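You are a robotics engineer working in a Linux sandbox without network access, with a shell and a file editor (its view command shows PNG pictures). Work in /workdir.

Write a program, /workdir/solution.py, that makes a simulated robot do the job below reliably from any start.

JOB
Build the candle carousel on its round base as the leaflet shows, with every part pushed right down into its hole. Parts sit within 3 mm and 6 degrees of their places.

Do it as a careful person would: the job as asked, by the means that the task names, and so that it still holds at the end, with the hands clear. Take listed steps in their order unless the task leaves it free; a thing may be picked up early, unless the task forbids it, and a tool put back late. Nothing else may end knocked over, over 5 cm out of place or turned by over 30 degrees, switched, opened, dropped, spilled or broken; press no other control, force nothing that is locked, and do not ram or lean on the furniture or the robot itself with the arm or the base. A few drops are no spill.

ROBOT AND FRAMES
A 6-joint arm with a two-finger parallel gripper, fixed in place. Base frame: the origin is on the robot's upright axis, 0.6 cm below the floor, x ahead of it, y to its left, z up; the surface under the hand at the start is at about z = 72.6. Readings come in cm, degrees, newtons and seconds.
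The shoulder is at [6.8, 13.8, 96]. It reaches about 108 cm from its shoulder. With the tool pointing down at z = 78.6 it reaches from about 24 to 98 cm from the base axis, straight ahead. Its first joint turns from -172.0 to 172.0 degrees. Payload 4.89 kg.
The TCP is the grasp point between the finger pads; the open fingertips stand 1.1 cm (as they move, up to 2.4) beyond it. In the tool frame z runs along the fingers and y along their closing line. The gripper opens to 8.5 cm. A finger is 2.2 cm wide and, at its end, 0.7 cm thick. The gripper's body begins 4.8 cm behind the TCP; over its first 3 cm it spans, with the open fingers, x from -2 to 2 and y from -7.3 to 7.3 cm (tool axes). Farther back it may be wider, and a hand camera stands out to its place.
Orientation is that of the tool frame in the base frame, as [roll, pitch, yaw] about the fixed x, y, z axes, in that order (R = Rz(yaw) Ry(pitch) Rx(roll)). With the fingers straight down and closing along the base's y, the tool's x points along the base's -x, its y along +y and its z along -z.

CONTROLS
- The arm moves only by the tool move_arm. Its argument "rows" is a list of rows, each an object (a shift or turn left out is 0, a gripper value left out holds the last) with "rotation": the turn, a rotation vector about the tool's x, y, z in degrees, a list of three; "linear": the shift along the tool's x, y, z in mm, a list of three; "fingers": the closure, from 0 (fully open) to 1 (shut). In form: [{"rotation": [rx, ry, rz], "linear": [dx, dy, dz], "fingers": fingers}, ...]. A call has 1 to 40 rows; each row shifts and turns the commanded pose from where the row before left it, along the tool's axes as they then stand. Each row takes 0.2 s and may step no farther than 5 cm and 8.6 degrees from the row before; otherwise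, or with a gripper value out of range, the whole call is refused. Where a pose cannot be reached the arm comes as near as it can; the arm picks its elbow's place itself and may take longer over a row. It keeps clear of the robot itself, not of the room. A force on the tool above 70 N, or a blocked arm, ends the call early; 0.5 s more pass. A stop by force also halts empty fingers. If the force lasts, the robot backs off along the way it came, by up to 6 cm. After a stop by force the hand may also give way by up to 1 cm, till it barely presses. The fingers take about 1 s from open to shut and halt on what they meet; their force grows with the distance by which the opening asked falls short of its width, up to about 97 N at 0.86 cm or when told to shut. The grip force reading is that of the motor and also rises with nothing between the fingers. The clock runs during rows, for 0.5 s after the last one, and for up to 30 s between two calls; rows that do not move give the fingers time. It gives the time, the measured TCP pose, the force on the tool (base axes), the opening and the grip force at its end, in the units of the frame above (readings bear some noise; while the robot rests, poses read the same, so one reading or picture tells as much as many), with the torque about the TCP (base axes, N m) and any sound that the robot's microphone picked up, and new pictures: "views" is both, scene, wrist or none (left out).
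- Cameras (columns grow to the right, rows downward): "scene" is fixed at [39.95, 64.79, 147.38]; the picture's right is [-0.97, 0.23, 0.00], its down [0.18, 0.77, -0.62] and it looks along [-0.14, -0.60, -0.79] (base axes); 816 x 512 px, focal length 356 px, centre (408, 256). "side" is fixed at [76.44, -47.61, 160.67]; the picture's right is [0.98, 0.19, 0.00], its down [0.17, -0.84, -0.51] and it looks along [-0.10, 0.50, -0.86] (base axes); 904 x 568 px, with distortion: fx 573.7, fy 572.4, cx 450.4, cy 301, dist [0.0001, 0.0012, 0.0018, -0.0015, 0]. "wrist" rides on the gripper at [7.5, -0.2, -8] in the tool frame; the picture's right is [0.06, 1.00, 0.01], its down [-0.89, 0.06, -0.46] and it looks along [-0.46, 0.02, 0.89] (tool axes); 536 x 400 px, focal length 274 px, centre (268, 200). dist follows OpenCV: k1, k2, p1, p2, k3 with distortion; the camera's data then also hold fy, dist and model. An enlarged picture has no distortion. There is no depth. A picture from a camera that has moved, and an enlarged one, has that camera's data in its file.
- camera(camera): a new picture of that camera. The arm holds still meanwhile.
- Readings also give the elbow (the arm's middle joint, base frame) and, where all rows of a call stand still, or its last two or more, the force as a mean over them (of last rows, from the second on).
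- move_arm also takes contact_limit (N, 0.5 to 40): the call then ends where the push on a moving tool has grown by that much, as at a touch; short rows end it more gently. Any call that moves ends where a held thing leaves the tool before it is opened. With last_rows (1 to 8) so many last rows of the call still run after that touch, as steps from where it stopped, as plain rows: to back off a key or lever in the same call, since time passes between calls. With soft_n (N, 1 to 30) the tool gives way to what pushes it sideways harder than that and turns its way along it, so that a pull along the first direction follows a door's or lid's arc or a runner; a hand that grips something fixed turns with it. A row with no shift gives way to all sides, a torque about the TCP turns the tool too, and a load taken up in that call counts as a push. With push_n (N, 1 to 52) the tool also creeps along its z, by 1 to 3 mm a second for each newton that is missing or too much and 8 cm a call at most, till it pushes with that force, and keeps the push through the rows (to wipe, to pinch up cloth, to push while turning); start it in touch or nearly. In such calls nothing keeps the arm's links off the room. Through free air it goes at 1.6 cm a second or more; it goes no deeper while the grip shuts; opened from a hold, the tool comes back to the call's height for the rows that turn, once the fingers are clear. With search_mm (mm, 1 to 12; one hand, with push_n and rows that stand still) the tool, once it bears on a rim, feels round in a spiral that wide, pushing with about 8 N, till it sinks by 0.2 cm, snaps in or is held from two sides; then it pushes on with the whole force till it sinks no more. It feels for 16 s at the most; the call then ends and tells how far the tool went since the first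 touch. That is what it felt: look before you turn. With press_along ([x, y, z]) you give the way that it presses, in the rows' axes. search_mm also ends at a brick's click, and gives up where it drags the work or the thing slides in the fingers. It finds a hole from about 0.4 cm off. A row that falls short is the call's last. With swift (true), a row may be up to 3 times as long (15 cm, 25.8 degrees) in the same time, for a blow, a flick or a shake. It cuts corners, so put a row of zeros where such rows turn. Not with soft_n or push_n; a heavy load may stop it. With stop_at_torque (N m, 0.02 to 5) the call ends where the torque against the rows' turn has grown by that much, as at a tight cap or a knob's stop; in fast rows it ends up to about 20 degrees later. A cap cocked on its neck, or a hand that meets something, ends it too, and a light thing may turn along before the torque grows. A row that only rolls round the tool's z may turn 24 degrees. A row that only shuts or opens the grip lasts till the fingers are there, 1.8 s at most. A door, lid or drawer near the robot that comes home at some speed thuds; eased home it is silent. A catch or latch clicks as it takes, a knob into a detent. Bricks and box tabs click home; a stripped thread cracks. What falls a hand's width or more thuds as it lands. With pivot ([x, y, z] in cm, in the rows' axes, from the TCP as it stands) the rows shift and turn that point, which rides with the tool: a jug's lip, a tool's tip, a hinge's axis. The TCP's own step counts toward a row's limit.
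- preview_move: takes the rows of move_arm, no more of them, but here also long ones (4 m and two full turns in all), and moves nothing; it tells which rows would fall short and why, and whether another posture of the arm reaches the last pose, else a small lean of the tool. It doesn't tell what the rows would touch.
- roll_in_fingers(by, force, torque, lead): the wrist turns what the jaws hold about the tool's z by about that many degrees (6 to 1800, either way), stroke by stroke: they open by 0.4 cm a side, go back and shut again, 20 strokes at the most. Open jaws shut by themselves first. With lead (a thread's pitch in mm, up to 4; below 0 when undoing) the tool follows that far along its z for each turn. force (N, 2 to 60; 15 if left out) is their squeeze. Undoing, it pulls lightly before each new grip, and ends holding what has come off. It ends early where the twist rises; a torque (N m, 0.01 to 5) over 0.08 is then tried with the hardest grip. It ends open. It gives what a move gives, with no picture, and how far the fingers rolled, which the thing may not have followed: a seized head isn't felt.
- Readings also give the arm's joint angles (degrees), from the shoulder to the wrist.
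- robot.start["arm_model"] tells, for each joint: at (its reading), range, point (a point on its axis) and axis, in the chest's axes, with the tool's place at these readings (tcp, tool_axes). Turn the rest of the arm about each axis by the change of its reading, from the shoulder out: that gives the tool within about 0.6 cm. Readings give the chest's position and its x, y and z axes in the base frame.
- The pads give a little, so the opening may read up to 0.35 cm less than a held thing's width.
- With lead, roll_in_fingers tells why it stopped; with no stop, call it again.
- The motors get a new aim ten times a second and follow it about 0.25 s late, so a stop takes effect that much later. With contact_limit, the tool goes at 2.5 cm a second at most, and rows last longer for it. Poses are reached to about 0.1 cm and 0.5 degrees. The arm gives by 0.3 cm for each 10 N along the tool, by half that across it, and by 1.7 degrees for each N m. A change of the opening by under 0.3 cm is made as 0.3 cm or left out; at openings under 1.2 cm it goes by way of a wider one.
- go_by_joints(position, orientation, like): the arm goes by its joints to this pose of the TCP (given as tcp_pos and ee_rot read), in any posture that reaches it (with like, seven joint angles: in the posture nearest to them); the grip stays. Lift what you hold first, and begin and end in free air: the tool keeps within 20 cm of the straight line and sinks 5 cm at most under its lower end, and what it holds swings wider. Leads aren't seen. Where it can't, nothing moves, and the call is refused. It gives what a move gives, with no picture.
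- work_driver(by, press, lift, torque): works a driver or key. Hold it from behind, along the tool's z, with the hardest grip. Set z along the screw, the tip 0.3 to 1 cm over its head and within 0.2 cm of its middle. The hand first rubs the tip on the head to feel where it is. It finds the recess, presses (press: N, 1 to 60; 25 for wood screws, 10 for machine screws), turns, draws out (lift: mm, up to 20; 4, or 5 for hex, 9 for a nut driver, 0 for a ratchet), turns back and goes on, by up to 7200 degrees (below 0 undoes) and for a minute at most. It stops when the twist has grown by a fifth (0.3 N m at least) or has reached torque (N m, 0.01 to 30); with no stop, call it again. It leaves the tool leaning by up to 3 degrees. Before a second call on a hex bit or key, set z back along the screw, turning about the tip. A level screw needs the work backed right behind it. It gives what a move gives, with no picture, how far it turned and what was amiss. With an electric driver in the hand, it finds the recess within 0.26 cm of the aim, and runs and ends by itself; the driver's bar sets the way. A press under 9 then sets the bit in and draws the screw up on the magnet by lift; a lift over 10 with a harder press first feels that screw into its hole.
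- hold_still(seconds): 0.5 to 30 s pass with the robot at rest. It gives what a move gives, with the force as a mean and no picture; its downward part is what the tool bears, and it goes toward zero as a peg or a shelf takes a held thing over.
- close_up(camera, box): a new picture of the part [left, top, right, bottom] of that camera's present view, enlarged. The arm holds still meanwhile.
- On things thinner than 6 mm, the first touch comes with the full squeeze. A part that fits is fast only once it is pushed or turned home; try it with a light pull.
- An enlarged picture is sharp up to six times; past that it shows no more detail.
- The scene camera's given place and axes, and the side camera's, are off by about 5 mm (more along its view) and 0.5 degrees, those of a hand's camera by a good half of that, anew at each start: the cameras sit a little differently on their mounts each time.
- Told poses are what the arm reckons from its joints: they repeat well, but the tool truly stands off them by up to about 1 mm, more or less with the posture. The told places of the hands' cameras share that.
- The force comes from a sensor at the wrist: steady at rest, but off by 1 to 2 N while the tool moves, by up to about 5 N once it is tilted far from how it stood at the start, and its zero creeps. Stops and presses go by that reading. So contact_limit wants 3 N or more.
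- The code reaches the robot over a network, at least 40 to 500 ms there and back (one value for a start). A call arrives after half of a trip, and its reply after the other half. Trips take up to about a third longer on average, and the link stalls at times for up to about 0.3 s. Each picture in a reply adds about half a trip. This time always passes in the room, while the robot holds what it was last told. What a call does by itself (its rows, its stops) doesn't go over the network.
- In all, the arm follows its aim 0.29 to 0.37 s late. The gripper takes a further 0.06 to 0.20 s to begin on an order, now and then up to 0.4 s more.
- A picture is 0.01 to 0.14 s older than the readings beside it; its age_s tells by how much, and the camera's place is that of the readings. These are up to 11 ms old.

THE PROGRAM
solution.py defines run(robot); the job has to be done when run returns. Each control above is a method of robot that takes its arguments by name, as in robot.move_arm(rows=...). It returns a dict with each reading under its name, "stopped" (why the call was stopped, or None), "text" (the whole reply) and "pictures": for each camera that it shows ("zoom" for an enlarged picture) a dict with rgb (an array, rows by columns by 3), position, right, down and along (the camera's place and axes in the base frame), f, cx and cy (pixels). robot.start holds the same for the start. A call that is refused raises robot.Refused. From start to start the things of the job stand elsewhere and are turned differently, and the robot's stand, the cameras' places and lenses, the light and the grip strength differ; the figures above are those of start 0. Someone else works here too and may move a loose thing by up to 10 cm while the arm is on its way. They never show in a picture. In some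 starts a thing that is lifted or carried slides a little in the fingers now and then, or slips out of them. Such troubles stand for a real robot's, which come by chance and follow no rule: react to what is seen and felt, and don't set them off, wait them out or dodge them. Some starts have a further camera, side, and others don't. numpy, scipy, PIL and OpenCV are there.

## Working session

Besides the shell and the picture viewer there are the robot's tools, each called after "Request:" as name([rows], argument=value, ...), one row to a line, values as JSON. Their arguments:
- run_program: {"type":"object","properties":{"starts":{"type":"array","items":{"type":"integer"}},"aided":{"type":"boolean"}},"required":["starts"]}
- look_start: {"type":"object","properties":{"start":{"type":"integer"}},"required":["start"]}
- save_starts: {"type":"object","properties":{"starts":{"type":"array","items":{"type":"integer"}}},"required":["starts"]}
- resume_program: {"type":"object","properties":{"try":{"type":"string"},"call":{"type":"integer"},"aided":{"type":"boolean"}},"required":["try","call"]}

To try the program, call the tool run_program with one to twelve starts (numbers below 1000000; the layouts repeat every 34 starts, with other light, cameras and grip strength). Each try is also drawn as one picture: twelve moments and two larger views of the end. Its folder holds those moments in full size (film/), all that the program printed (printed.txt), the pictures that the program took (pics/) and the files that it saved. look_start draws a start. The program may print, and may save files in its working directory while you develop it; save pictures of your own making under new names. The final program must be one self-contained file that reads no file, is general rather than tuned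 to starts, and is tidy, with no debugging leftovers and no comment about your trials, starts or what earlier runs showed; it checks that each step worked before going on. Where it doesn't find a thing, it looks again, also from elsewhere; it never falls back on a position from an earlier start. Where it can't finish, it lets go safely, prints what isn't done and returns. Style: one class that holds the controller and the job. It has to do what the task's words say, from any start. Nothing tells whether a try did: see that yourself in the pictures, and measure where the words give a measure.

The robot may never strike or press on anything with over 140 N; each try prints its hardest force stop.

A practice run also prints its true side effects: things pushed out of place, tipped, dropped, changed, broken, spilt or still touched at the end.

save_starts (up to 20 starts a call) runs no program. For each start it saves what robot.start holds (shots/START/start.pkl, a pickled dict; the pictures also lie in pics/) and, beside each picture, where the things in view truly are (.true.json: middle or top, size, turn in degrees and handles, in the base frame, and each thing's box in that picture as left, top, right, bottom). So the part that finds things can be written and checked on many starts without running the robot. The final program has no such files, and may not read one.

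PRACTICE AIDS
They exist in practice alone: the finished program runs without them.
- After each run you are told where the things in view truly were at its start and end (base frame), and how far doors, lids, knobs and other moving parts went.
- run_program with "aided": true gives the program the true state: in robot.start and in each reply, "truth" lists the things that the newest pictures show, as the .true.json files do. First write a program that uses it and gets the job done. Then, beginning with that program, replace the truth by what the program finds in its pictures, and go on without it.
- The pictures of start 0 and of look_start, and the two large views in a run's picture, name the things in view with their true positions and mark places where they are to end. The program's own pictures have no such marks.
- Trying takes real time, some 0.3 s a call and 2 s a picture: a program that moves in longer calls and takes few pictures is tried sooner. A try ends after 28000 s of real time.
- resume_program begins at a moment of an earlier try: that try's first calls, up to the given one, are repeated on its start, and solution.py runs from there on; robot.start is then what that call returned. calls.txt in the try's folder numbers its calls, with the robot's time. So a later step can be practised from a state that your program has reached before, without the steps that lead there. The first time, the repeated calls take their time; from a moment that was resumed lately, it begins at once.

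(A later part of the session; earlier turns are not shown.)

```bash
cd /workdir && cat src/g_grips.py src/m_controller.py
```

```text
# ---------------------------------------------------------------- choosing grips

PLAY, BACK_OFF, STEM = 1.0, 6.0, np.array([0, 0.79, 1.17])


def symmetries(kind):
    count = {"turntable": 3, "cross": 4, "hub": 6, "vane": 1}.get(kind, 24)
    return turn(Z, np.arange(count) * 360 / count)


def hold(place, width, cost=0.0, closing=Y, azimuth=0, leans=range(-180, 180, 10), square=None):
    return Record(place=np.array(place, float), width=width, cost=cost, closing=closing, azimuth=azimuth, leans=leans,
                  square=square)


def holds_of(kind, scale):
    """Where a part can be held, the hand's best lean there, and how far the fingertips may go past that place."""
    if kind == "vane":
        corners = [hold((1.95, 0, 0.6), np.abs(way) @ STEM, 1.5, way, square=Y if way[1] > 0.5 else np.sign(way) * Z)
                   for way in turn(X, np.array([-90, -65, -45, -25, 25, 45, 65]))[:, :3, 1]]
        blade = [hold((8.55, 0, 0.6), 4.64, 3, BLADE[:3, 1]), hold((4, 0, 0.6), 3.0, 4, BLADE[:3, 1]),
                 *(hold(put(BLADE, [7.5, y, 0]), 0.26, 3, BLADE[:3, 2]) for y in (-1.2, 1.2))]
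        stem = [hold((x, 0, 0.6), 0.79, cost) for x, cost in [(1.3, 0), (0.8, 0.2), (1.85, 0.6), (-0.2, 1)]]
        return stem + corners + blade + [hold((0, 0, -0.7), 0.79, 3, X)], 0, (0.6, 0.35, 0.1)
    return {"turntable": ([hold(9.9 * Z, 1.6), *(hold(z * Z, 0.59, 1.5) for z in (17.5, 14, 6.5)),
                           hold((4, 0, 1.7), 0.76, 1, Z)], 30, (1.5, 0.7)),
            "tree": ([hold(1.75 * Z, 2.6), hold(2.15 * Z, 2.6, 1), hold(3.3 * Z, 2.0, 1.5)], -20, (0.7, 0.45, 0.25)),
            "pillar": ([hold(10 * Z, 1.8), hold(12.9 * Z, 1.8, 0.3), hold(7.5 * Z, 1.8, 0.5)], 20, (1.7, 1.1, 0.6, 0.2)),
            "cross": ([hold(0.5 * Z, 3.15 + 2.13 / scale, azimuth=45, leans=[0]),
                       *(hold((0, y, 0.5), 2.18, y, X) for y in (3, 5))], 0, (0.3, 0.15)),
            "candle": ([hold(5.8 * Z, 1.4), hold(4.5 * Z, 1.4, 0.3)], -20, (1.3, 0.8, 0.4, 0.1)),
            "hub": ([hold(1.4 * Z, 4.72)], 0, (0.9, 0.5, 0.1))}[kind]


def top_of(kind, scale):
    """Where the fingertips can push on a part from above, and their opening for that."""
    place, gap = {"turntable": (SHAFT_TOP * Z, 0.05), "tree": (3.9 * Z, 1.5), "pillar": (14.3 * Z, 1.15),
                  "cross": (0.97 * Z, 1.45), "candle": (7.85 * Z, 0.65), "hub": (HUB_TOP * Z, 2.2),
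                  "vane": ([0.5, 0, 1.185], 0.05)}[kind]
    return np.multiply(place, scale), gap * scale


def pushes(tip, gap, leans):
    """Tool poses with the fingertips at a point, leaning by so many degrees to all sides."""
    azimuth, lean, roll = np.array(list(product(range(0, 360, 15), leans, range(0, 360, 45)))).T
    return shift(tip) @ turn(Z, azimuth) @ turn(Y, 180 - lean) @ turn(Z, roll) @ shift(-fingertip(gap) * Z)


@lru_cache(None)
def grips(kind, scale):
    """The ways to hold a part, best first, with the tool's pose in the part's frame.

    A skewed grip only serves to move the part elsewhere, unless the part turns square as the fingers close.
    """
    (holds, best_lean, depths), part, found = holds_of(kind, scale), [thing_at(kind, np.eye(4), scale)], []
    rolls = (0, 180) if kind in ("cross", "vane") else (0,)
    azimuths = range(0, 360 // len(symmetries(kind)), 15) if kind in ("turntable", "hub") else (0,)
    for (spot, lean), depth, roll in product([(spot, lean) for spot in holds for lean in spot.leans], depths, rolls):
        width, skew = spot.width * scale, angle(spot.closing, Y)
        hand = turn(Z, spot.azimuth) @ turn(Y, 180 + lean) @ turn(Z, roll) @ shift((depth - fingertip(width)) * Z)
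        flat = spot.closing if spot.square is None else spot.square
        tool, square = shift(spot.place * scale) @ swing(Y, np.stack([spot.closing, flat])) @ hand
        balls = hand_balls(round(width + 0.7, 1))
        centres = put(tool @ shift(-np.arange(0, BACK_OFF)[:, None] * Z), balls[:, :3])
        if not (skew and lean % 20) and np.min(distance_to(part, centres, 5.0) - balls[:, 3]) > 0.22:
            cost = spot.cost + 2 * (1 - depth / depths[0]) + (abs(wrap(lean - best_lean)) / 30 + roll / 90) / (1 + skew / 15)
            square = None if spot.square is None else Record(tool=square, width=np.abs(flat) @ STEM * scale)
            found += [Record(tool=turn(Z, azimuth) @ tool, square=square, skew=skew, width=width, cost=cost)
                      for azimuth in azimuths]
    return sorted(found, key=lambda grip: grip.cost)


def access(things, tools, width, rise):
    """What it costs to take or leave a part at each tool pose; infinite where the hand can't.

    The open hand comes and goes along its fingers, and the hand with the part along the upright.
    """
    room = np.full(len(tools), 0.8)
    steps = [(0, 0), (0.01, 0), (2, 0), (4, 0), (BACK_OFF, 0), (0, rise / 2), (0, rise)]
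    for back, up in steps:
        moved = shift(up * Z) @ tools @ shift(-back * Z)
        room[joint_room(joints_for(moved)) < 2] = 0
        left = room > 0.04
        if not left.any():
            break
        room[left] = np.minimum(room[left], clearance(things, moved[left], width + PLAY * (back > 0), limit=0.8))
    cost = (0.3 / np.maximum(room, 0.01) - 0.375 + (angle(tools[:, :3, 2], -Z) / 50) ** 2
            + np.maximum(20 - joint_room(joints_for(tools)), 0) / 15)
    return np.where(room > 0.04, cost, np.inf)


def awkwardness(part, things):
    """What it costs to take a part by the easiest grip."""
    least = 30.0
    for grip in grips(part.kind, part.shape.scale):
        if grip.cost < least:
            tools = part.pose @ symmetries(part.kind) @ grip.tool
            least = min(least, grip.cost + access(things, tools, grip.width, 3.0).min())
    return least


def handlings(kind, scale, things, starts, goals, whims, bound=np.inf):
    """For each pose that a part may start from, the cheapest way to take it to one of the goals."""
    asides = np.array([0, -0.3, 0.3]) if kind == "vane" else np.zeros(len(symmetries(kind)))
    best = [Record(cost=bound, grip=None)] * len(starts)
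    for grip in grips(kind, scale):
        limits = np.array([way.cost for way in best])
        limits = np.minimum(limits, limits.min() + 3)
        if grip.cost >= limits.max() or grip.skew and goals.seats is not None:
            continue
        tools = starts[:, None] @ symmetries(kind) @ grip.tool @ shift(asides[:, None] * Y)
        costs = access(things, tools.reshape(-1, 4, 4), grip.width, 3.0).reshape(len(starts), -1)
        costs += grip.cost + 4 * abs(asides) + whims(costs.shape[1]) + whims(1)
        if np.any(costs.min(1) + goals.costs.min() < limits):
            costs += np.min(goals.costs + access(things, goals.poses @ grip.tool, grip.width, goals.rise))
            for i in np.flatnonzero(costs.min(1) < limits):
                k = costs[i].argmin()
                best[i] = Record(cost=costs[i, k], grip=grip, tool=tools[i, k], aside=asides[k])
    return best


def lies_of(kind):
    """The ways in which a part can be turned when it is let go on a flat place, each with its cost."""
    if kind == "vane":
        lies = [turn(Y, pitch) @ turn(X, roll) for pitch, roll in product((12, 45), (-90, -60, -30, 0, 25))]
        return [(lie, angle((lie @ BLADE)[:3, 2], Z) / 10) for lie in lies] + [(turn(Y, 5) @ turn(X, 150), 16)]
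    if kind in ("cross", "hub"):
        return [(turn(Y, pitch), pitch / 30) for pitch in (0, 90, 180)[:3 if kind == "hub" else 1]]
    flat = {"turntable": 104, "tree": 102}.get(kind, 90)
    return [(turn(Y, flat - short) @ turn(Z, roll), short / 3) for short, roll in product((0, 25, 50), (0, 180))]


def resting_places(kind, things, tray, lies=None):
    """Poses in which a part can be let go on the tray's free places, their costs, and which of them it sinks into."""
    form = resized(model(kind), tray.shape.scale)
    cells = np.stack(np.meshgrid(np.arange(-20, 17.0), np.arange(-34, 35.0), [0.7]), -1)[:, :, 0] * form.scale
    free = distance_to(things, put(tray.pose, cells), 1.0) > 0.55
    room, spots = ndimage.distance_transform_edt(np.pad(free, 1))[1:-1, 1:-1], []
    for _ in range(3):
        spots.append((cells.reshape(-1, 3)[room.argmax()] * [1, 1, 0], max(form.radius + 2 - room.max(), 0)))
        room[np.linalg.norm(cells - spots[-1][0], axis=2) < 7] = 0
    poses, costs, lies, yaws = [], [], lies or lies_of(kind), range(0, 360, 30)
    for (spot, crowding), (lie, cost), yaw in product(spots, lies, yaws):
        points = put(lie, form.skin)
        middle = np.r_[(points.min(0) + points.max(0))[:2] / 2, points[:, 2].min() - 0.1]
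        poses.append(tray.pose @ shift(spot) @ turn(Z, yaw) @ shift(-middle) @ lie)
        costs.append(crowding + cost)
    clear = distance_to(things, put(shift(0.5 * Z) @ poses, form.skin), 1.0).min(1) > 0.45
    index = np.arange(len(poses))
    return Record(poses=np.array(poses), costs=np.where(clear, costs, np.inf), rise=2.0, seats=None,
                  rests=index if kind == "hub" else index - index % (len(lies) * len(yaws)) + index % len(yaws))


# ---------------------------------------------------------------- the controller and the job

STILL, LOST_TOUCH = {"linear": [0, 0, 0]}, "left the tool"
SURFACE, FLUSH, PATIENCE = 73.0, 0.2, 18
OVER_PINS = 1.3
FIRST_PUSHES, HARDER_PUSHES = (1, 1.6, 2.4), (1.6, 2.4, 3.2)
ON_TABLE = (3, 3, 3, 0, 0, 6)


class CarouselBuilder:
    """Builds the carousel. A step that doesn't work out raises RuntimeError; the builder then looks round afresh."""

    def __init__(self, robot):
        self.robot = robot
        self.fixed, self.parts = [], []
        self.tray = self.base = self.leaflet = self.held = self.palette = None
        self.mount, self.scale, self.weight = np.eye(4), 1.0, np.zeros(3)
        self.failures = self.idle = 0
        self.unsure = self.ready = False
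        self.chance = np.random.default_rng(0)
        self.note(robot.start)
        self.camera = view_of(robot.camera(camera="wrist")["pictures"]["wrist"])
        self.lens = inv(self.tool) @ self.camera.eye

    # ------------------------------------------------------------ moving

    def note(self, reply):
        """Takes the readings from a reply, and tells why the call was stopped, if it was."""
        self.tool = pose(Rotation.from_euler("xyz", reply["ee_rot"], degrees=True).as_matrix(), reply["tcp_pos"])
        self.gap, self.force = reply["finger_gap"], np.array(reply.get("mean force", reply["ft_force"]), float)
        if self.held:
            self.held.pose = self.tool @ self.held.grip
        return reply.get("stopped")

    def send(self, rows, **options):
        for first in range(0, len(rows), 40):
            stopped = self.note(self.robot.move_arm(rows=rows[first:first + 40], **options))
            if self.held and (self.gap < self.held.pinch - 0.1 or LOST_TOUCH in str(stopped)):
                self.check_hold()
            if stopped:
                return stopped
        return None

    def check_hold(self):
        """Shuts the fingers, in case they have lost the part."""
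        self.note(self.robot.move_arm(rows=[{"fingers": 1.0}] + [STILL] * 4))
        self.held.pinch = self.gap
        if self.gap < 0.1:
            part, self.held = self.held, None
            self.forget(part)
            raise RuntimeError(f"the {part.kind} slipped out of the fingers")

    def forget(self, part):
        self.parts = [other for other in self.parts if other is not part]

    def slide(self, tool, step=1.5, **options):
        """Goes straight to a tool pose, and goes on after a stop that only means that the fingers lost touch."""
        for _ in range(5):
            stopped = self.send(rows_along(self.tool, straight_line(self.tool, tool, step)), **options)
            if LOST_TOUCH not in str(stopped):
                break
        return stopped

    def fingers(self, gap):
        self.send([{"fingers": closure(gap)}])

    def weigh(self):
        """Notes the force that is read with nothing in touch."""
        self.send([STILL] * 2)
        self.weight = self.force

    def others(self, *left_out):
        return [thing for thing in self.fixed + self.parts if all(thing is not one for one in (*left_out, self.held))]

    def load(self):
        return put(self.held.grip, self.held.shape.skin) if self.held else None

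    def reachable(self, poses):
        """Whether the robot itself finds the way through these tool poses within its reach."""
        poses = poses[np.unique(np.linspace(0, len(poses) - 1, 38).round().astype(int))]
        return "short" not in self.robot.preview_move(rows=rows_along(self.tool, poses))["text"]

    def travel(self, tool):
        """Goes to a tool pose by a clear way, and tells whether there was one."""
        step = 3.0 if self.held else 4.5
        for _, stops in zip(range(3), routes(self.others(), self.tool, tool, self.gap, self.load())):
            legs = [joint_line(a, b, step, 7.5) for a, b in zip(stops, stops[1:])]
            if not self.reachable(np.concatenate(legs)):
                continue
            starts = [self.tool] + [leg[-1] for leg in legs]
            rows = [row for start, leg in zip(starts, legs) for row in rows_along(start, leg) + [STILL] * 2]
            stopped = self.send(rows, contact_limit=15) if self.held and self.unsure else self.send(rows)
            if stopped or np.linalg.norm(self.tool[:3, 3] - tool[:3, 3]) > 1.0:
                raise RuntimeError(f"the arm didn't arrive ({stopped})")
            return True
        return False

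    # ------------------------------------------------------------ looking

    def picture(self, points=None):
        """A picture of the hand camera, enlarged so that it just holds the points."""
        if points is None:
            shot = self.robot.camera(camera="wrist")["pictures"]["wrist"]
        else:
            self.camera.eye, size = self.tool @ self.lens @ self.mount, self.camera.size
            pixels = np.clip(project(self.camera, points)[0], 0, size)
            extent = size * np.clip(1.1 * (np.ptp(pixels, axis=0) / size).max() + 0.04, 0.2, 1)
            corner = np.clip((pixels.min(0) + pixels.max(0) - extent) / 2, 0, size - extent)
            shot = self.robot.close_up(camera="wrist", box=np.r_[corner, corner + extent].tolist())["pictures"]["zoom"]
        view = view_of(shot, self.mount, self.tool, self.gap)
        if self.palette is not None:
            view.colours = colours_in(view, self.palette)
        return view

    def look(self, target, radius, side, distance, heading=None, subjects=()):
        """A picture of what lies round the target, from as near to that side and distance as the arm gets."""
        sides = put(swing(Z, side), unit(np.vstack([Z, ring(0.2, 6, 0, 1), ring(0.45, 8, 0, 1), ring(0.8, 8, 20, 1)])))
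        sides = sides[sides[:, 2] > 0.15]
        marks = np.vstack([put(thing.pose, thing.shape.skin[:30]) for thing in subjects] + [target + 3 * Z]) + 0.2 * Z
        hidden = np.array([1 - in_sight(self.others(*subjects), marks, target + way * distance).mean() for way in sides])
        which, far, roll = np.array(list(product(range(len(sides)), (0.85, 1, 1.25, 1.6), range(0, 360, 24)))).T
        ways, ray = sides[which.astype(int)], unit(self.lens[:3, :3] @ [0, -0.25, 1])
        tools = shift(target + ways * distance * far[:, None]) @ swing(ray, -ways) @ turn(ray, roll) @ shift(-self.lens[:3, 3])
        joints = joints_for(tools)
        cost = (angle(ways, side) / 12 + 4 * np.abs(np.log(far)) + 6 * hidden[which.astype(int)]
                + np.abs(joints - joints_for(self.tool)).max(1) / 100 + angle(tools[:, :3, 2], -Z) / 60)
        if heading is not None:
            cost += angle(tools[:, :3, 0], heading) / 20
        order = np.flatnonzero(joint_room(joints) > 3)
        order = order[np.argsort(cost[order])][:500]
        for tool in tools[order][clearance(self.others(), tools[order], self.gap, self.load(), 2.5) > 2.4][:30:3]:
            if self.travel(tool):
                return self.picture(target + ring(radius, 4) @ (self.tool @ self.lens)[:3, :3].T)
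        return self.picture()

    def on_tray(self, point):
        return put(self.tray.pose, np.asarray(point, float) * self.scale)

    def side(self, azimuth, lean):
        """The direction that leans by so many degrees from the upright, toward that azimuth of the tray."""
        return (self.tray.pose @ turn(Z, azimuth) @ turn(Y, lean))[:3, 2]

    def set_tray(self, at, kind="kit"):
        """Notes where the tray is. The kit is the tray together with the base."""
        self.tray = thing_at(kind, at, self.scale)
        self.fixed[:2] = self.tray, thing_at("room", at, self.scale)

    def find_tray(self):
        """Finds the tray from the fixed cameras and from high above it, and gives the pictures of it."""
        views = [view_of(shot) for name, shot in self.robot.start["pictures"].items() if name != "wrist"]
        self.slide(shift(max(SURFACE + 40 - self.tool[2, 3], 0) * Z) @ self.tool, 4.0)
        self.fingers(3.0)
        home = self.tool
        for aside in (0, -15, 15, -30):
            self.slide(about(SHOULDER, turn(Z, aside)) @ home, 4.0)
            views.append(self.picture())
            score, at = match_tray(views, SURFACE)
            if score < 0.26 - 0.04 * self.failures:
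                continue
            self.set_tray(at)
            self.fixed[2:] = [thing_at("unseen", at)] + [thing_at("leaflet", at @ shift([19, y, 0]), 1.1) for y in (-12, 12)]
            close = [self.look(self.on_tray([-3, y, 0]), 26, self.side(180, 12), 46) for y in (-8, 8)]
            for along, self.scale in product((0, -2.5, 2.5), (0.96, 1.02, 0.92)):
                self.set_tray(at @ shift(along * Y))
                fit(self.tray, close, [], 3.5, ON_TABLE)
                if fit(self.tray, close, [], 1.5, ON_TABLE, calibrate=True).support > 0.45:
                    self.set_tray(self.tray.pose)
                    return close
        raise RuntimeError("the tray isn't to be found")

    def searching_widely(self):
        return self.failures > 0 and len(self.parts) < sum(ORDER.values())

    def look_round(self):
        """Pictures that show every spot on and round the tray from several sides."""
        stations = [(-12, -24, 200), (-10, -26, 300), (12, -24, 220), (14, -22, 110), (-12, -16, 60), (-14, 0, 330),
                    (-12, 2, 170), (14, -2, 240), (14, 4, 100), (14, 28, 290), (14, 28, 170), (10, 28, 60),
                    (-12, 28, 330), (-12, 26, 110), (-10, 30, 230)]
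        if self.searching_widely():
            stations += [(12, 48, 270), (14, 50, 330), (28, 48, 240), (28, 40, 170), (30, 30, 120), (-4, 40, 280),
                         (28, -32, 180), (28, -32, 250)]
        return ([self.look(self.on_tray([8, -27, 7]), 15, self.side(azimuth, 40), 36) for azimuth in (235, 275, 315)]
                + [self.look(self.on_tray([x, y, 0]), 18, self.side(azimuth + 35 * self.failures, 27), 40)
                   for x, y, azimuth in stations])

    def calibrate(self, views):
        """Fits the hand camera's mount, and the tray's place and size, to the views and to some of the bare base."""
        views = views + [self.look(self.on_tray(BASE_TOP * Z), 10.5, self.side(azimuth, 25), 34, self.side(heading, 90))
                         for azimuth, heading in [(90, 70), (180, 180), (270, 270), (0, 340)]]
        for reach in (1.5, 1.5, 0.8, 0.8, 0.4, 0.2):
            result = fit(self.tray, views, [], reach, ON_TABLE, calibrate=True)
            self.mount, self.scale = self.mount @ result.mount, self.scale * result.growth
            self.set_tray(self.tray.pose)
            for view in views:
                view.eye = view.eye @ result.mount
        if result.support < 0.45:
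            raise RuntimeError("the tray doesn't look as it should")
        return views
```

```bash
cd /workdir && sed -n 1,340p src/n_job.py
```

```text
    def missing(self, kind):
        return ORDER[kind] - sum(part.kind == kind for part in self.parts)

    def convincing(self, result):
        """Whether a fit to one picture shows that the thing is there. Less will do when it has been seen again and again."""
        return result.support > 0.33 - 0.04 * min(self.failures, 3)

    def search(self, views, centre=None):
        """Finds the parts that aren't accounted for, all over the table or near a place."""
        x, y, z = spots = np.mgrid[-27:44:0.6, -41:64:0.6, -0.6:24:0.6].reshape(3, -1)
        zones = np.select([(x < 20) & (y < 38) & ((z < 11) | (np.hypot(x, y) < 11)), (x < 32) & (y < 45) & (z < 11),
                           (x > 1) & (z < 4) & (self.searching_widely() or centre is not None)], [1, 2, 3])
        spots = put(self.tray.pose, spots.T)
        behind = put(inv(self.leaflet.pose @ LEAFLET_LEAN), spots)
        zones[(behind[:, 0] > 0) & (abs(behind[:, 1]) < 22)] = 0
        if centre is not None:
            zones = 1 * ((zones > 0) & (np.linalg.norm(spots - centre, axis=1) < 16))
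        kinds, known = ("turntable", "candle", "cross", "tree", "hub", "vane"), len(self.parts)
        quests = [*product((UPRIGHT, ANYHOW), kinds), *product((UPRIGHT, ANYHOW, ON_RACK), ["pillar"])]
        for zone, (stance, kind) in product(range(1, zones.max() + 1), quests):
            self.parts += find_parts(kind, self.missing(kind), stance, views, self.others(), spots[zones == zone])
            if zone == 1 and stance == UPRIGHT and self.missing(kind):
                self.search_holes(kind, views)
        for part in self.parts[known:]:
            match_holes(part, views, self.others(part))
            fit(part, showing(views, part), self.others(part), 0.3)

    def search_holes(self, kind, views):
        """Looks for parts by their edges alone, in the holes that take them, where their colour may not stand out."""
        holder = self.holder(kind)
        places = list(holder.pose @ seats_of(kind, self.scale)) if holder else []
        if kind == "pillar":
            places += list(self.tray.pose @ shift((RACK_HOLES - SEATS[kind].depth * Z) * self.scale))
        for part in (thing_at(kind, at, self.scale) for at in places):
            if (self.missing(kind) and fit(part, showing(views, part), self.others(), 0.7).support > 0.36
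                    and not overlaps(part, self.others())):
                self.parts.append(part)

    def survey(self):
        views = self.calibrate(self.find_tray() + self.look_round())
        self.palette = palette_of(views, self.tray)
        for view in views:
            view.colours = colours_in(view, self.palette)
        self.leaflet, self.base = find_leaflet(views, self.tray), thing_at("base", self.tray.pose, self.scale)
        self.set_tray(self.tray.pose, "tray")
        self.fixed[2:] = self.leaflet, self.base
        self.search(views)

    def glance(self, *things, margin=1.0):
        """An enlarged picture of the things from where the hand stands."""
        points = np.vstack([put(thing.pose, thing.shape.skin) for thing in things])
        return self.picture((points[:, None] + ring(margin, 4)).reshape(-1, 3))

    def measure_grip(self, view):
        """Finds how the held part sits in the fingers, and tells how far it has slid.

        One picture tells little of the distance along the line of sight, so the part is taken to sit as before unless
        another pose fits clearly better.
        """
        part, closing = self.held, self.tool[:3, 1]
        pads = put(self.tool, (fingertip(self.gap) - 0.7) * Z)
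        across, down = unit(np.cross(closing, pads - view.eye[:3, 3])), closing[2] * closing - Z
        axes = np.stack([across, closing, np.cross(across, closing)], 1)

        def tried(start, slack, doubt):
            trial = thing_at(part.kind, start, self.scale)
            trial.support = fit(trial, [view], self.others(), 0.4, slack, axes, centre=pads).support
            trial.moved = apart(part.shape, trial.pose, part.pose)
            trial.merit = trial.support + 0.3 * in_colour(trial, view) - 0.03 * trial.moved - doubt
            return trial

        doubt = 0.08 if part.kind == "candle" else 0.01
        trials = [tried(part.pose, (0.03, 0.05, 0, 0.3, 0.3, 0.3), 0), tried(part.pose, (0.5, 0.1, 0, 2, 8, 2), doubt)]
        has_slid = abs((put(trials[1].pose @ inv(part.pose), pads) - pads) @ across) > 0.15
        trials += [tried(shift(sag * down) @ about(pads, turn(closing, tip)) @ part.pose, (0.5, 0.1, 0.3, 2, 8, 2),
                         1.3 * doubt if has_slid else 0.11)
                   for sag, tip in [*product((0, 0.6, 1.2, 1.8, -0.6), (0, -12, 12, -28, 28)),
                                    *product((-1.8, -1.2, 2.4, 3), [0])]]
        best = max(trials, key=lambda trial: trial.merit)
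        LOG("grip", view, [best], slid=best is not trials[0] and best is not trials[1], support=np.array([trials[0].support, best.support]), move=axes.T @ (put(best.pose @ inv(part.pose), pads) - pads), turn=np.degrees(axes.T @ rotvec(best.pose @ inv(part.pose))))
        if best.support < 0.25:
            self.check_hold()
            raise RuntimeError(f"the {part.kind} isn't seen in the fingers")
        part.pose, part.grip = best.pose, inv(self.tool) @ best.pose
        return best.moved

    # ------------------------------------------------------------ handling parts

    def holder(self, kind):
        """The thing that takes parts of that kind, if it is in its place."""
        return next((thing for thing in [self.base] + self.seated() if thing.kind == SEATS[kind].holder), None)

    def seated(self, kind=None):
        return [part for part in self.parts if part.seat is not None and kind in (None, part.kind)]

    def free_seats(self, kind):
        """Every pose that a further part of that kind may take. The cramped seats by the leaflet come first."""
        seats = seats_of(kind, self.scale)
        for part in self.seated(kind):
            seats = seats[np.linalg.norm(seats[:, :3, 3] - part.seat[:3, 3], axis=1) > 0.5]
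        seats = (seats[:, None] @ symmetries(kind)).reshape(-1, 4, 4)
        poses = self.holder(kind).pose @ seats
        toward = (inv(self.tray.pose) @ poses)[:, 0, 3]
        return Record(poses=poses, seats=seats, costs=0.3 * (toward.max() - toward), rise=SEATS[kind].depth + 2)

    def free_places(self, part):
        """Where a part may be laid down, with the cost of taking it from there to its seat."""
        places, onward = resting_places(part.kind, self.others(part), self.tray), 3.0
        if part.kind == self.due()[0] != "vane":
            rests, which = np.unique(places.rests, return_inverse=True)
            ways = handlings(part.kind, self.scale, self.others(part), places.poses[rests], self.free_seats(part.kind),
                             np.zeros, 20.0)
            onward = np.array([way.cost for way in ways])[which]
        places.costs = places.costs + onward + 1
        return places

    def choose(self, parts, goals, bound=np.inf):
        """The best way to take one of the parts to one of the goals, if there is any that costs under the bound."""
        best = None
        for part in sorted(parts, key=lambda part: -part.pose[2, 2]):
            way, = handlings(part.kind, self.scale, self.others(part), part.pose[None], goals, self.whims, bound)
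            if way.grip:
                best, bound = Record(**vars(way), part=part, goals=goals), way.cost
        return best

    def whims(self, count):
        """Random costs that grow while the work doesn't get on, so that a choice that failed isn't repeated."""
        return self.chance.random(count) * min(max(self.failures, self.idle / 2 - 2), 4)

    def settle(self, tool, within):
        """Brings the tool gently to a pose close by."""
        for _ in range(3):
            if np.linalg.norm((self.tool[:3, 3] - tool[:3, 3]) * [1, 1, 0.3]) < within:
                break
            if self.slide(tool, 0.5, contact_limit=6):
                raise RuntimeError("the hand met something")

    def grasp(self, plan):
        """Goes to a part, looks at it once more and closes the fingers on it."""
        part, grip, width = plan.part, inv(plan.tool) @ plan.part.pose, plan.grip.width
        self.fingers(width + PLAY)
        if not self.travel(plan.tool @ shift(-BACK_OFF * Z)):
            raise RuntimeError(f"there is no clear way to the {part.kind}")
        seen, view = thing_at(part.kind, part.pose, self.scale), self.glance(part, margin=1.5)
        result = fit(seen, [view], self.others(part), 0.4, (0.3, 0.3, 0, 0, 0, 2))
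        LOG("before", view, [seen], support=result.support, move=seen.pose[:3, 3] - part.pose[:3, 3], tilt=angle(plan.tool[:3, 2], -Z), cost=getattr(plan, "cost", 0.), skew=plan.grip.skew, grip=grip[:3, 3], axis=grip[:3, 2])
        if not self.convincing(result) or apart(part.shape, part.pose, seen.pose) > 0.5:
            raise RuntimeError(f"the {part.kind} isn't where it was")
        part.pose, tool = seen.pose, seen.pose @ inv(grip)
        met = self.slide(tool @ shift(-1.5 * Z), 0.5, contact_limit=5) or self.slide(tool, 0.3, contact_limit=5)
        if not met or np.linalg.norm(self.tool[:3, 3] - tool[:3, 3]) < 0.25:
            gently = [{**STILL, "fingers": closure(width + share * PLAY)} for share in (0.6, 0.2, -0.25)]
            # The cross is held in its inner corners by the edges of the pads, where a hard squeeze would force it out.
            lightly = part.kind == "cross" and not plan.grip.skew
            self.send((gently + [STILL] if lightly else gently[:2] + [{"fingers": 1.0}]) + [STILL] * 5)
            LOG("shut", error=(inv(tool) @ self.tool)[:3, 3], gap=self.gap - width, force=self.force, squeeze=_S.last["grip_force"])
            if (0.12 if part.kind == "vane" else width - (0.17 if lightly else 0.35)) < self.gap < width + 0.3:
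                self.held, self.weight = part, self.force
                part.grip, part.width, part.pinch = inv(self.tool) @ part.pose, self.gap, self.gap
                return
            self.fingers(max(self.gap, width) + PLAY)
        self.slide(tool @ shift(-BACK_OFF * Z), 0.6)
        raise RuntimeError(f"the fingers didn't get the {part.kind}")

    def release(self, part):
        self.held = None
        self.fingers(part.width + PLAY)
        if part.kind == "cross":
            # A finger may stay wedged in an inner corner. A short way down frees it.
            self.slide(shift(-0.4 * Z) @ self.tool, 0.1, contact_limit=5)
            self.slide(self.tool @ shift(-1.5 * Z), 0.15)
        self.slide(self.tool @ shift(-BACK_OFF * Z), 0.6)

    def take(self, plan):
        """Picks a part up, and tells whether it sits squarely in the fingers."""
        part = plan.part
        part.pose = plan.tool @ shift(-plan.aside * Y) @ inv(plan.grip.tool)
        self.grasp(plan)
        squared = plan.grip.square and abs(self.gap - plan.grip.square.width) < 0.12
        part.grip = inv(plan.grip.square.tool) if squared else shift(plan.aside * Y) @ part.grip
        ways = np.vstack([Z, ring(0.5, 8, 0, 1), ring(1, 8, 0, 1)])
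        room = [clearance(self.others(self.tray, self.base), shift(np.outer([1, 2, 3], way)) @ self.tool, self.gap, self.load(), 0.1)
                for way in ways]
        for lift in (3, 2):
            if self.slide(shift(lift * ways[np.round(np.sum(room, 1), 1).argmax()]) @ self.tool, 0.4):
                raise RuntimeError(f"the {part.kind} didn't come up")
            if self.measure_grip(self.glance(part)) < 1.0:
                break
        return squared and plan.grip.skew < 50 or not plan.grip.skew

    def carry(self, goals):
        """Brings the held part over the best of the goals, and tells which that is, if it gets to any."""
        part = self.held
        tools, loose = goals.poses @ inv(part.grip), [other for other in self.others(*self.fixed) if other.seat is None]
        costs = (goals.costs + access(self.others(), shift(0.15 * Z) @ tools, part.width, goals.rise)
                 + 20 * (distance_to(loose, put(goals.poses, part.shape.skin), 1.0).min(1) < 0.1)
                 + np.abs(joints_for(tools) - joints_for(self.tool)).max(1) / 300 + self.whims(len(tools)))
        for index in np.argsort(costs)[:6]:
            if np.isfinite(costs[index]) and self.travel(shift(goals.rise * Z) @ tools[index]):
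                return index
        return None

    def sight(self, part, holder):
        """A picture of a part at or over its seat, and what takes the part as that picture shows it."""
        near = put(holder.pose, holder.shape.points)
        near = near[(np.linalg.norm((near - part.pose[:3, 3])[:, :2], axis=1) < 8) & (near[:, 2] < part.pose[2, 3] + 3)]
        view = self.picture(np.vstack([near, put(part.pose, part.shape.skin)]))
        seen = thing_at(holder.kind, holder.pose, self.scale)
        others = self.others(holder, part) + [part]
        twist = 10 * (part.kind in ("tree", "vane"))
        slack = (0.2, 0.2, 0.1, 0, 0, 0.3) if holder is self.base else (0.2, 0.2, 0.05, 0.5, 0.5, twist)
        result = fit(seen, [view], others, 0.4, slack)
        LOG("holder", view, [seen, part], support=result.support, samples=result.samples, move=seen.pose[:3, 3] - holder.pose[:3, 3], turn=np.degrees(rotvec(seen.pose @ inv(holder.pose))))
        if not self.convincing(result):
            if result.samples > 120:
                raise RuntimeError(f"the {holder.kind} isn't where it was")
            seen.pose = holder.pose
        if holder is not self.base:
            self.move_with(holder, seen.pose @ inv(holder.pose))
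        return view, seen

    def move_with(self, holder, motion):
        """Notes that a part has moved, and with it all that it carries."""
        holder.pose = motion @ holder.pose
        for part in self.seated():
            if SEATS[part.kind].holder == holder.kind:
                self.move_with(part, motion)

    def aim(self, seat):
        """From pictures taken just over the seat, the tool poses at which the held part enters and is home."""
        part, holder, depth = self.held, self.holder(self.held.kind), SEATS[self.held.kind].depth * self.scale
        aside = {"cross": -3.0 * X, "hub": 3.5 * Y}.get(part.kind, 0 * Y)
        self.settle(shift((depth + 0.8) * Z) @ holder.pose @ seat @ inv(part.grip) @ shift(aside), 0.3)
        view, seen = self.sight(part, holder)
        self.measure_grip(view)
        home = seen.pose @ seat
        entry = shift(depth * Z) @ home
        if part.kind == "cross":
            entry[:2, 3] = put(self.sight(part, self.holder("hub"))[1].pose, SHAFT_TOP * self.scale * Z)[:2]
        tools = np.stack([entry, home]) @ inv(part.grip)
        if clearance(self.others(), tools, self.gap).min() < -0.2:
            raise RuntimeError(f"the hand has no room as the {part.kind} now sits in it")
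        self.settle(shift(0.6 * Z) @ tools[0], 1.0)
        return tools

    def enter(self, seat):
        """Lowers the held part gently till it is in its hole, and gives the tool pose at which it will be home."""
        kind, fitting = self.held.kind, SEATS[self.held.kind]
        for spread in (0.12, 0.24):
            entry, home = self.aim(seat)
            ray = self.held.pose[:3, 3] - (self.tool @ self.lens)[:3, 3]
            nudges = [0 * Z, *ring(spread, 6, np.degrees(np.arctan2(ray[1], ray[0])))[[3, 0, 2, 5, 4, 1]]]
            for count, nudge in enumerate(nudges):
                self.settle(shift(nudge + 0.3 * Z) @ entry, 0.06)
                self.weigh()
                inside = shift(nudge - (min(fitting.depth, 1.7) + 0.1) * Z) @ entry
                self.slide(inside, 0.2, contact_limit=4)
                LOG("down", nudge=nudge, off=self.tool[:3, 3] - entry[:3, 3], force=self.force - self.weight)
                sunk = entry[2, 3] - self.tool[2, 3]
                if sunk > fitting.entered or sunk > 0.08 and self.fits_tightly(entry, inside):
                    return home
                if count == 0:
                    nudges.insert(1, np.clip(sunk * ray / ray[2], -0.4, 0.4) * [1, 1, 0])
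                self.slide(shift((max(sunk, 0) + 0.5) * Z) @ self.tool, 0.3)
        raise RuntimeError(f"the {kind} doesn't find its hole")

    def fits_tightly(self, entry, inside):
        """Whether the held part has stopped in a tight hole, where it yields to a push and resists a pull, or on the rim."""
        fitting, touch = SEATS[self.held.kind], self.tool[2, 3]
        if self.held.kind in ("cross", "vane"):
            return False
        self.slide(inside, 0.1, contact_limit=fitting.push)
        LOG("down", off=self.tool[:3, 3] - entry[:3, 3], force=self.force - self.weight, firm=True)
        if entry[2, 3] - self.tool[2, 3] > (0.35 if self.tool[2, 3] < touch - 0.17 else fitting.entered):
            return True
        pushed = self.tool
        self.slide(shift((0.3 + 0.03 * max(self.force[2] - self.weight[2], 0)) * Z) @ pushed, 0.15)
        self.send([STILL] * 4)
        LOG("NOTE", pull=self.force - self.weight)
        if self.force[2] > self.weight[2] - 1.2:
            return False
        self.slide(pushed, 0.15)
        return True

    def thread(self, cross, home):
        """Runs the held cross down the shaft as far as the light grip takes it, and lets go."""
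        cross.pinch = 0.0
        try:
            self.fingers(cross.width - 0.65)
            self.slide(self.level_with(home), 0.2, contact_limit=8)
            for rise in (4.5, 2, 0):
                if self.tool[2, 3] > home[2, 3] + rise - 0.3:
                    met = self.slide(shift(rise * Z) @ home, 0.4, contact_limit=24)
                    LOG("push", off=self.tool[:3, 3] - home[:3, 3], force=self.force - self.weight, gap=self.gap, squeeze=_S.last["grip_force"])
                    if self.measure_grip(self.glance(cross)) > 0.35 or met:
                        break
            self.ease(cross)
        finally:
            self.release(cross)
        seen = thing_at("cross", cross.pose, self.scale)
        view = self.glance(cross)
        if self.convincing(fit(seen, [view], self.others(cross), 1.0, (0.3, 0.3, 0, 1, 1, 15))):
            LOG("NOTE", view, [seen], move=(seen.pose - cross.pose)[:3, 3], turn=np.degrees(rotvec(seen.pose @ inv(cross.pose))))
            cross.pose = seen.pose

    def line_up(self, cross):
        """Takes the cross where it hangs on the shaft, and brings its holes over the pillars."""
        grip = grips("cross", self.scale)[0]
        tools = cross.pose @ symmetries("cross") @ grip.tool
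        self.grasp(Record(part=cross, grip=grip, tool=tools[access(self.others(cross), tools, grip.width, 0).argmin()]))
        self.thread(cross, self.base.pose @ cross.seat @ inv(cross.grip))

    def level_with(self, home):
        """The pose right over a tool pose, at the tool's present height."""
        return shift((self.tool - home)[2, 3] * Z) @ home

    def press(self, part, home, shares):
        """Pushes a part till the tool is home, with growing shares of the part's usual push."""
        for share in shares:
            for _ in range(6):
                height, push = self.tool[2, 3], min(SEATS[part.kind].push * share, 52)
                rows = [STILL] * 5
                if part.kind == "cross" and height > home[2, 3] + OVER_PINS:
                    # The arm gives sideways under the push, and the shaft alone doesn't guide the cross.
                    rows = rows_along(self.tool, straight_line(self.tool, self.level_with(home), 0.2)) + rows[2:]
                self.send(rows, push_n=push, press_along=(-self.tool[2, :3]).tolist())
                LOG("push", off=self.tool[:3, 3] - home[:3, 3], force=self.force - self.weight)
                if self.tool[2, 3] > height - 0.05 or self.tool[2, 3] < home[2, 3] - 0.2:
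                    break
            if self.tool[2, 3] < home[2, 3] + 0.12:
                break
        self.ease(part)

    def push_on_top(self, part, seat, shares):
        """Pushes a part that stands in its hole down and straight, with the fingertips on top of it."""
        place, gap = top_of(part.kind, self.scale)
        if part.kind == "hub" and self.seated("vane"):
            place = place + top_of("vane", self.scale)[0] * Z
        top = pose((swing(part.pose[:3, 2], Z) @ part.pose)[:3, :3], put(part.pose, place))
```

```bash
cd /workdir && sed -n 341,670p src/n_job.py
```

```text
        tools = top @ pushes(0 * Z, gap, (0,) if part.kind in ("cross", "hub") else (0, 12, 25))
        askew = 90 - abs(angle(tools[:, None, :3, 0], (top @ symmetries(part.kind))[:, :3, 0]) - 90).max(1)
        costs = (access(self.others(), shift(0.6 * Z) @ tools, gap, BACK_OFF) + (angle(tools[:, :3, 2], -Z) + askew) / 10
                 + np.abs(joints_for(tools) - joints_for(self.tool)).max(1) / 100)
        touch = tools[costs.argmin()]
        home = shift(-part.proud * Z) @ touch
        if part.kind == "cross":
            home = self.base.pose @ seat @ shift(place) @ inv(top) @ touch
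        self.fingers(gap)
        LOG("NOTE", top=costs.min(), down=(touch - home)[2, 3])
        if np.isfinite(costs.min()) and self.travel(shift(BACK_OFF * Z) @ touch):
            self.settle(shift(2 * Z) @ touch, 0.08)
            self.weigh()
            self.slide(shift(-0.1 * Z) @ touch, 0.3, contact_limit=5)
            self.slide(shift(-0.1 * Z) @ home, 0.4, contact_limit=SEATS[part.kind].push)
            self.press(part, home, shares)
            self.slide(shift(BACK_OFF * Z) @ self.tool, 0.4)

    def ease(self, part):
        """Takes the push off a part. The turntable tips when a tree is pushed, and is let come level again."""
        level = self.tool[2, 3] + 0.22 * (part.kind == "tree")
        for _ in range(3):
            give = np.clip((self.force - self.weight) * [0.015, 0.015, 0.04], -0.3, 2)
            self.slide(shift(give + (level - self.tool[2, 3]) * Z) @ self.tool, 0.2)
            LOG("ease", off=self.tool[2, 3] - level, force=self.force - self.weight)
            if self.tool[2, 3] > level - 0.06:
                break

    def check_seat(self, part, seat):
        """Makes sure that a part that has just been let go stays in its hole."""
        part.pose = at_rest(part.kind, self.holder(part.kind), seat)
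        view, holder = self.sight(part, self.holder(part.kind))
        result = fit(part, [view], self.others(part), 0.4, (0.03, 0.03, 0.1, 2, 2, 2), centre=part.pose[:3, 3])
        off = inv(holder.pose @ seat) @ part.pose
        LOG("seated", view, [part], support=np.array([result.support]), off=off[:3, 3], turn=np.degrees(rotvec(off)))
        if not self.convincing(result) or angle(off[:3, 2], Z) > 12:
            raise RuntimeError(f"the {part.kind} isn't seen in its hole")
        part.seat, part.proud = seat, 0.0

    def insert(self):
        """Puts the held part in, and tells whether it could be done as the part is held."""
        part, goals = self.held, self.free_seats(self.held.kind)
        for _ in range(3):
            index = self.carry(goals)
            if index is None:
                return False
            if self.measure_grip(self.glance(part)) < 0.5:
                break
        seat = goals.seats[index]
        home = self.enter(seat)
        if part.kind == "cross":
            self.thread(part, home)
            self.push_on_top(part, seat, FIRST_PUSHES)
        else:
            self.press(part, home, FIRST_PUSHES)
            if abs(self.tool[2, 3] - home[2, 3]) > 0.4:
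                self.measure_grip(self.glance(part))
                if angle(part.pose[:3, 2], Z) > 12:
                    raise RuntimeError(f"the {part.kind} has turned in the fingers")
            self.release(part)
        self.check_seat(part, seat)
        if len(self.seated(part.kind)) == ORDER[part.kind]:
            self.inspect()
        return True

    def push_again(self, part):
        """Pushes a part that stands proud harder, or straightens the hub that the pushes on single vanes have cocked."""
        part.pushes += 1
        if part.kind == "cross" and part.proud > OVER_PINS:
            self.line_up(part)
        self.push_on_top(part, part.seat, HARDER_PUSHES if part.proud > FLUSH else FIRST_PUSHES[:1])
        self.inspect()

    def lay_down(self, places):
        """Lays the held part on one of the places, or else on a free place just as it is held, and finds it there."""
        part = self.held
        as_held = resting_places(part.kind, self.others(), self.tray, [(pose(part.pose[:3, :3]), 0)])
        for short, goals in product((0, 0.7, 1.5, 3), (places, as_held)):
            goals = Record(**{**vars(goals), "poses": shift(short * Z) @ goals.poses})
            index = self.carry(goals)
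            if index is not None:
                break
        else:
            raise RuntimeError(f"there is no way to lay the {part.kind} down")
        self.slide(shift(-(0.15 + short) * Z) @ goals.poses[index] @ inv(part.grip), 0.25, contact_limit=3)
        self.release(part)
        self.find_again(part)

    def drag(self, parts):
        """Draws a part that the fingers can't get round toward open space, under a light push of the shut fingertips."""
        part = parts[self.failures % len(parts)]
        things, middle, skin = self.others(part), put(part.pose, part.shape.middle), put(part.pose, part.shape.skin)
        column = middle + np.arange(part.shape.radius, -0.1, -0.1)[:, None] * Z
        touches = pushes(column[(distance_to([part], column, 1.0) < 0.7).argmax()] - 0.4 * Z, 0, (0, 25, 50))
        reach = access(things, touches, 0, 3.0)
        touches, reach = touches[np.argsort(reach)[:24]], np.sort(reach)[:24]
        ways, shares = ring(3.0, 16), np.array([0, 0.3, 0.6, 1])[:, None, None]
        room = distance_to(things, skin + 0.3 * Z + (shares * ways)[:, :, None], 3.0)
        outward = np.maximum(-20 - put(inv(self.tray.pose), skin + ways[:, None])[..., 0].min(1), 0)
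        squeeze = np.minimum(clearance(things, shift(shares * ways)[:, :, None] @ touches, 0).min(0) - 0.2, 0)
        openness = room.mean((0, 2)) + 5 * room.min(2).mean(0) - outward - self.whims(16) / 10
        costs = reach / 10 - 20 * squeeze - openness[:, None]
        way, touch = np.unravel_index(costs.argmin(), costs.shape)
        self.fingers(0.1)
        if not (np.isfinite(costs.min()) and self.travel(shift(3 * Z) @ touches[touch])):
            raise RuntimeError(f"no {part.kind} can be taken")
        self.slide(shift(-1.0 * Z) @ touches[touch], 0.25, contact_limit=3)
        LOG("drag", way=self.tray.pose[:3, :3].T @ ways[way], cost=costs.min(), off=self.tool[:3, 3] - touches[touch][:3, 3], force=self.force)
        self.slide(shift(ways[way]) @ self.tool, 0.2, push_n=5, press_along=(-self.tool[2, :3]).tolist())
        LOG("drag", off=self.tool[:3, 3] - touches[touch][:3, 3], force=self.force)
        self.slide(shift(BACK_OFF * Z) @ self.tool, 0.6)
        self.find_again(part)

    def find_again(self, part):
        spot = np.r_[put(part.pose, part.shape.middle)[:2], self.tray.pose[2, 3]]
        views = [self.look(spot, 13, self.side(azimuth, 28), 30) for azimuth in (90, 180, 270, 0)]
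        self.forget(part)
        self.search(views, spot)
        LOG("laid", views[-1], self.parts[-1:], parts=len(self.parts), moved=apart(part.shape, part.pose, self.parts[-1].pose))

    def foreseen(self, kind):
        """The parts of the carousel as they will stand when the last one of that kind is due."""
        things = [self.base]
        for due in list(ORDER)[:list(ORDER).index(kind) + 1]:
            holder = next(thing for thing in things if thing.kind == SEATS[due].holder)
            things += [thing_at(due, holder.pose @ seat, self.scale) for seat in seats_of(due, self.scale)]
        return things[1:] if kind == "vane" else things[1:-1]

    def look_ahead(self):
        """Moves a part that the carousel would put out of the hand's reach, and tells whether there was one."""
        for part in self.parts:
            things = self.others(part) + self.foreseen(part.kind)
            if awkwardness(part, things) < awkwardness(part, self.others(part)) + 4:
                continue
            plan = self.choose([part], resting_places(part.kind, things, self.tray))
            if plan:
                self.take(plan)
                self.lay_down(plan.goals)
                return True
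        return False

    def add(self, kind):
        """Puts one more part of the kind in, or else lays one where it is easier to take."""
        loose = [part for part in self.parts if part.kind == kind and part.seat is None]
        if not loose:
            raise RuntimeError(f"a {kind} is missing")
        for radius in (10, 18, np.inf):
            # What lies on or by the base goes first, as the growing carousel will shut it in.
            near = [part for part in loose if np.linalg.norm(
                put(inv(self.base.pose) @ part.pose, part.shape.skin)[:, :2], axis=1).min() < radius * self.scale]
            plan = near and self.plan(near)
            if plan:
                break
        direct = plan and plan.goals.seats is not None
        if not plan:
            self.drag(loose)
        elif not (self.take(plan) and (direct or plan.grip.skew) and self.insert()):
            self.lay_down(self.free_places(plan.part) if direct else plan.goals)

    def plan(self, parts):
        """The best way to take one of the parts to a seat, at once or by way of a free place."""
        best = self.choose(parts, self.free_seats(parts[0].kind))
        for part in parts:
            if not best or best.cost > 6:
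                best = self.choose([part], self.free_places(part), best.cost if best else np.inf) or best
        return best

    # ------------------------------------------------------------ checking the work

    def look_at_carousel(self):
        height = max([put(part.pose, part.shape.skin)[:, 2].max() - self.tray.pose[2, 3] for part in self.seated()] + [4])
        return [self.look(put(self.base.pose, height / 2 * Z), 14, self.side(azimuth, 52), 36, subjects=self.seated())
                for azimuth in (95, 155, 205, 265)]

    def inspect(self):
        """Checks what is built so far. If a part seems to have come out, a wider look round has to confirm it."""
        built = self.seated()
        self.review(self.look_at_carousel(), built)
        self.unsure = len(self.seated()) < len(built)

    def find_base(self, views):
        """Notes where the base now stands, as it lies loose on the tray."""
        near, others = showing(views, self.base)[-8:], self.others(self.base)

        def tried(start, reach):
            trial = thing_at("base", start, self.scale)
            trial.support = fit(trial, near, others, reach, (3, 3, 0, 0, 0, 20)).support
            return trial

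        trials = [tried(self.base.pose, 0.5)]
        if trials[0].support < 0.45:
            evidence = evidence_for({"brown"}, near, [self.tray], self.tray)
            starts = self.base.pose @ shift(np.mgrid[-12:12.5:0.5, -12:12.5:0.5, :1].reshape(3, -1).T)
            inner, outer = (evidence("brown", put(starts, ring(radius, 36, 0, BASE_TOP) * self.scale)) for radius in (10.3, 12))
            trials += [tried(start @ turn(Z, yaw), 1.5) for start in (self.base.pose, starts[(inner - outer).sum(1).argmax()])
                       for yaw in range(-40, 50, 10)]
        best = max(trials, key=lambda trial: trial.support)
        LOG("review", kind="base", support=best.support, first=trials[0].support, moved=apart(best.shape, best.pose, self.base.pose))
        if best.support > 0.33 and apart(best.shape, best.pose, self.base.pose) > 0.15:
            motion = best.pose @ inv(self.base.pose)
            self.move_with(self.base, motion)
            self.follow_tray(views, motion)

    def follow_tray(self, views, motion):
        """Finds out whether the tray, with the parts on it, has shared a motion of the base."""
        trials = [thing_at("tray", at, self.scale) for at in (self.tray.pose, motion @ self.tray.pose)]
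        stayed, moved = (fit(trial, views, self.seated(), reach, ON_TABLE).support for trial, reach in zip(trials, (0.3, 1.5)))
        LOG("NOTE", stayed=stayed, moved=moved, by=apart(self.tray.shape, self.tray.pose, trials[1].pose))
        if moved > max(stayed - 0.02, 0.3):
            for part in self.parts:
                spot = np.r_[put(part.pose, part.shape.middle)[:2], self.tray.pose[2, 3] - 0.3]
                if part.seat is None and distance_to([self.tray], spot[None], 1.0)[0] < 0:
                    part.pose = trials[1].pose @ inv(self.tray.pose) @ part.pose
            self.tray.pose = trials[1].pose

    def review(self, views, parts):
        """Checks the parts against the views, and searches for those that are no longer where they were."""
        self.find_base(views)
        faint = []
        for part in sorted(parts, key=lambda part: list(ORDER).index(part.kind)):
            holder = part.seat is not None and self.holder(part.kind)
            trials = [thing_at(part.kind, at, self.scale) for at in (part.pose, at_rest(part.kind, holder, part.seat) if holder else part.pose)]
            fits = [(fit(trial, showing(views, part), self.others(part), reach), trial) for trial, reach in zip(trials, (0.9, 0.5))]
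            result, seen = max(fits, key=lambda pair: pair[0].support)
            LOG("review", kind=part.kind, support=result.support, samples=result.samples, moved=apart(part.shape, part.pose, seen.pose))
            if result.support > 0.33:
                part.pose = seen.pose
            elif result.samples > 60:
                self.forget(part)
                if result.support > 0.22:
                    faint.append(part)
        self.search(views)
        for part in faint:
            if self.missing(part.kind):
                self.parts.append(part)
        for kind in ORDER:
            self.sort_out(kind, views)
        LOG("sorted", views[-1], self.seated(), proud=" ".join("%s%.2f" % (p.kind[:2], p.proud) for p in self.seated()), parts=len(self.parts))

    def sort_out(self, kind, views):
        """Notes which parts of a kind are in their holes, and by how much they stand proud."""
        holder, fitting, inside = self.holder(kind), SEATS[kind], []
        place, play = seats_of(kind, self.scale)[0, :3, 3], 1.3 if kind == "cross" else 0.5
        for part in (part for part in self.parts if part.kind == kind):
            part.seat = None
            if holder:
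                own = inv(holder.pose) @ part.pose
                part.proud = own[2, 3] - place[2]
                if (abs(np.hypot(*own[:2, 3]) - np.hypot(*place[:2])) < play and angle(own[:3, 2], Z) < 13
                        and -0.5 < part.proud < fitting.depth * self.scale - 0.2):
                    inside.append(part)
        if holder and kind in ("tree", "vane"):
            if inside:
                x, y, _ = np.array([put(inv(holder.pose) @ part.pose, part.shape.middle) for part in inside]).T
                twist = np.angle(np.sum((x + 1j * y) ** ORDER[kind]), deg=True) / ORDER[kind]
                holder.pose = holder.pose @ turn(Z, twist)
            else:
                match_holes(holder, views, self.others(holder))
        for part in inside:
            free = self.free_seats(kind)
            nearest = apart(part.shape, free.poses, part.pose).argmin()
            if np.linalg.norm((free.poses[nearest] - part.pose)[:2, 3]) < play:
                part.seat = free.seats[nearest]

    # ------------------------------------------------------------ the job

    def due(self):
        """The kinds of part that aren't all in, in the leaflet's order."""
        return [kind for kind, count in ORDER.items() if len(self.seated(kind)) < count]

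    def step(self):
        """Does what is due next, and tells whether there was anything left to do."""
        amiss = [part for part in self.seated() if part.pushes < 3 and (
            part.proud > FLUSH or part.kind == "hub" and not self.due() and angle(part.pose[:3, 2], Z) > 1.6)]
        if self.palette is None:
            self.survey()
            self.unsure = len(self.parts) < sum(ORDER.values())
        elif self.held:
            self.slide(shift((SEATS[self.held.kind].depth + 1) * Z) @ self.tool, 0.4, contact_limit=8)
            if self.failures % 2 == 0 or self.held.kind != self.due()[0] or not self.insert():
                self.lay_down(self.free_places(self.held))
        elif self.unsure:
            self.review(self.look_round() + self.look_at_carousel(), self.parts)
            self.unsure = False
        elif not self.ready:
            self.ready = self.idle > PATIENCE / 2 or not self.look_ahead()
        elif amiss:
            self.push_again(amiss[0])
        elif self.due():
            self.add(self.due()[0])
        else:
            return False
        return True

    def build(self):
        most = 0
        while self.idle < PATIENCE:
            MARK(self, (self.due() + [None])[0])
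            try:
                if not self.step():
                    break
            except (RuntimeError, self.robot.Refused) as trouble:
                print(trouble)
                LOG("TROUBLE", what=str(trouble))
                self.failures, self.unsure = self.failures + 1, True
            self.idle += 1
            if len(self.seated()) > most:
                most, self.idle, self.failures = len(self.seated()), 0, 0
        self.finish()

    def finish(self):
        """Leaves the hand empty and clear, and tells what isn't done."""
        try:
            if self.held:
                self.carry(resting_places(self.held.kind, self.others(), self.tray))
                self.slide(shift(-20 * Z) @ self.tool, 0.4, contact_limit=4)
                self.release(self.held)
            if self.tray:
                self.look(self.on_tray(12 * Z), 16, self.side(180, 25), 48)
        except (RuntimeError, self.robot.Refused) as trouble:
            print(trouble)
        undone = [f"{ORDER[kind] - len(self.seated(kind))} x {kind} not put in" for kind in self.due()]
        undone += [f"a {part.kind} stands {10 * part.proud:.0f} mm proud" for part in self.seated() if part.proud > 0.3]
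        print("Not done: " + ", ".join(undone) if undone else "The carousel is built.")
```

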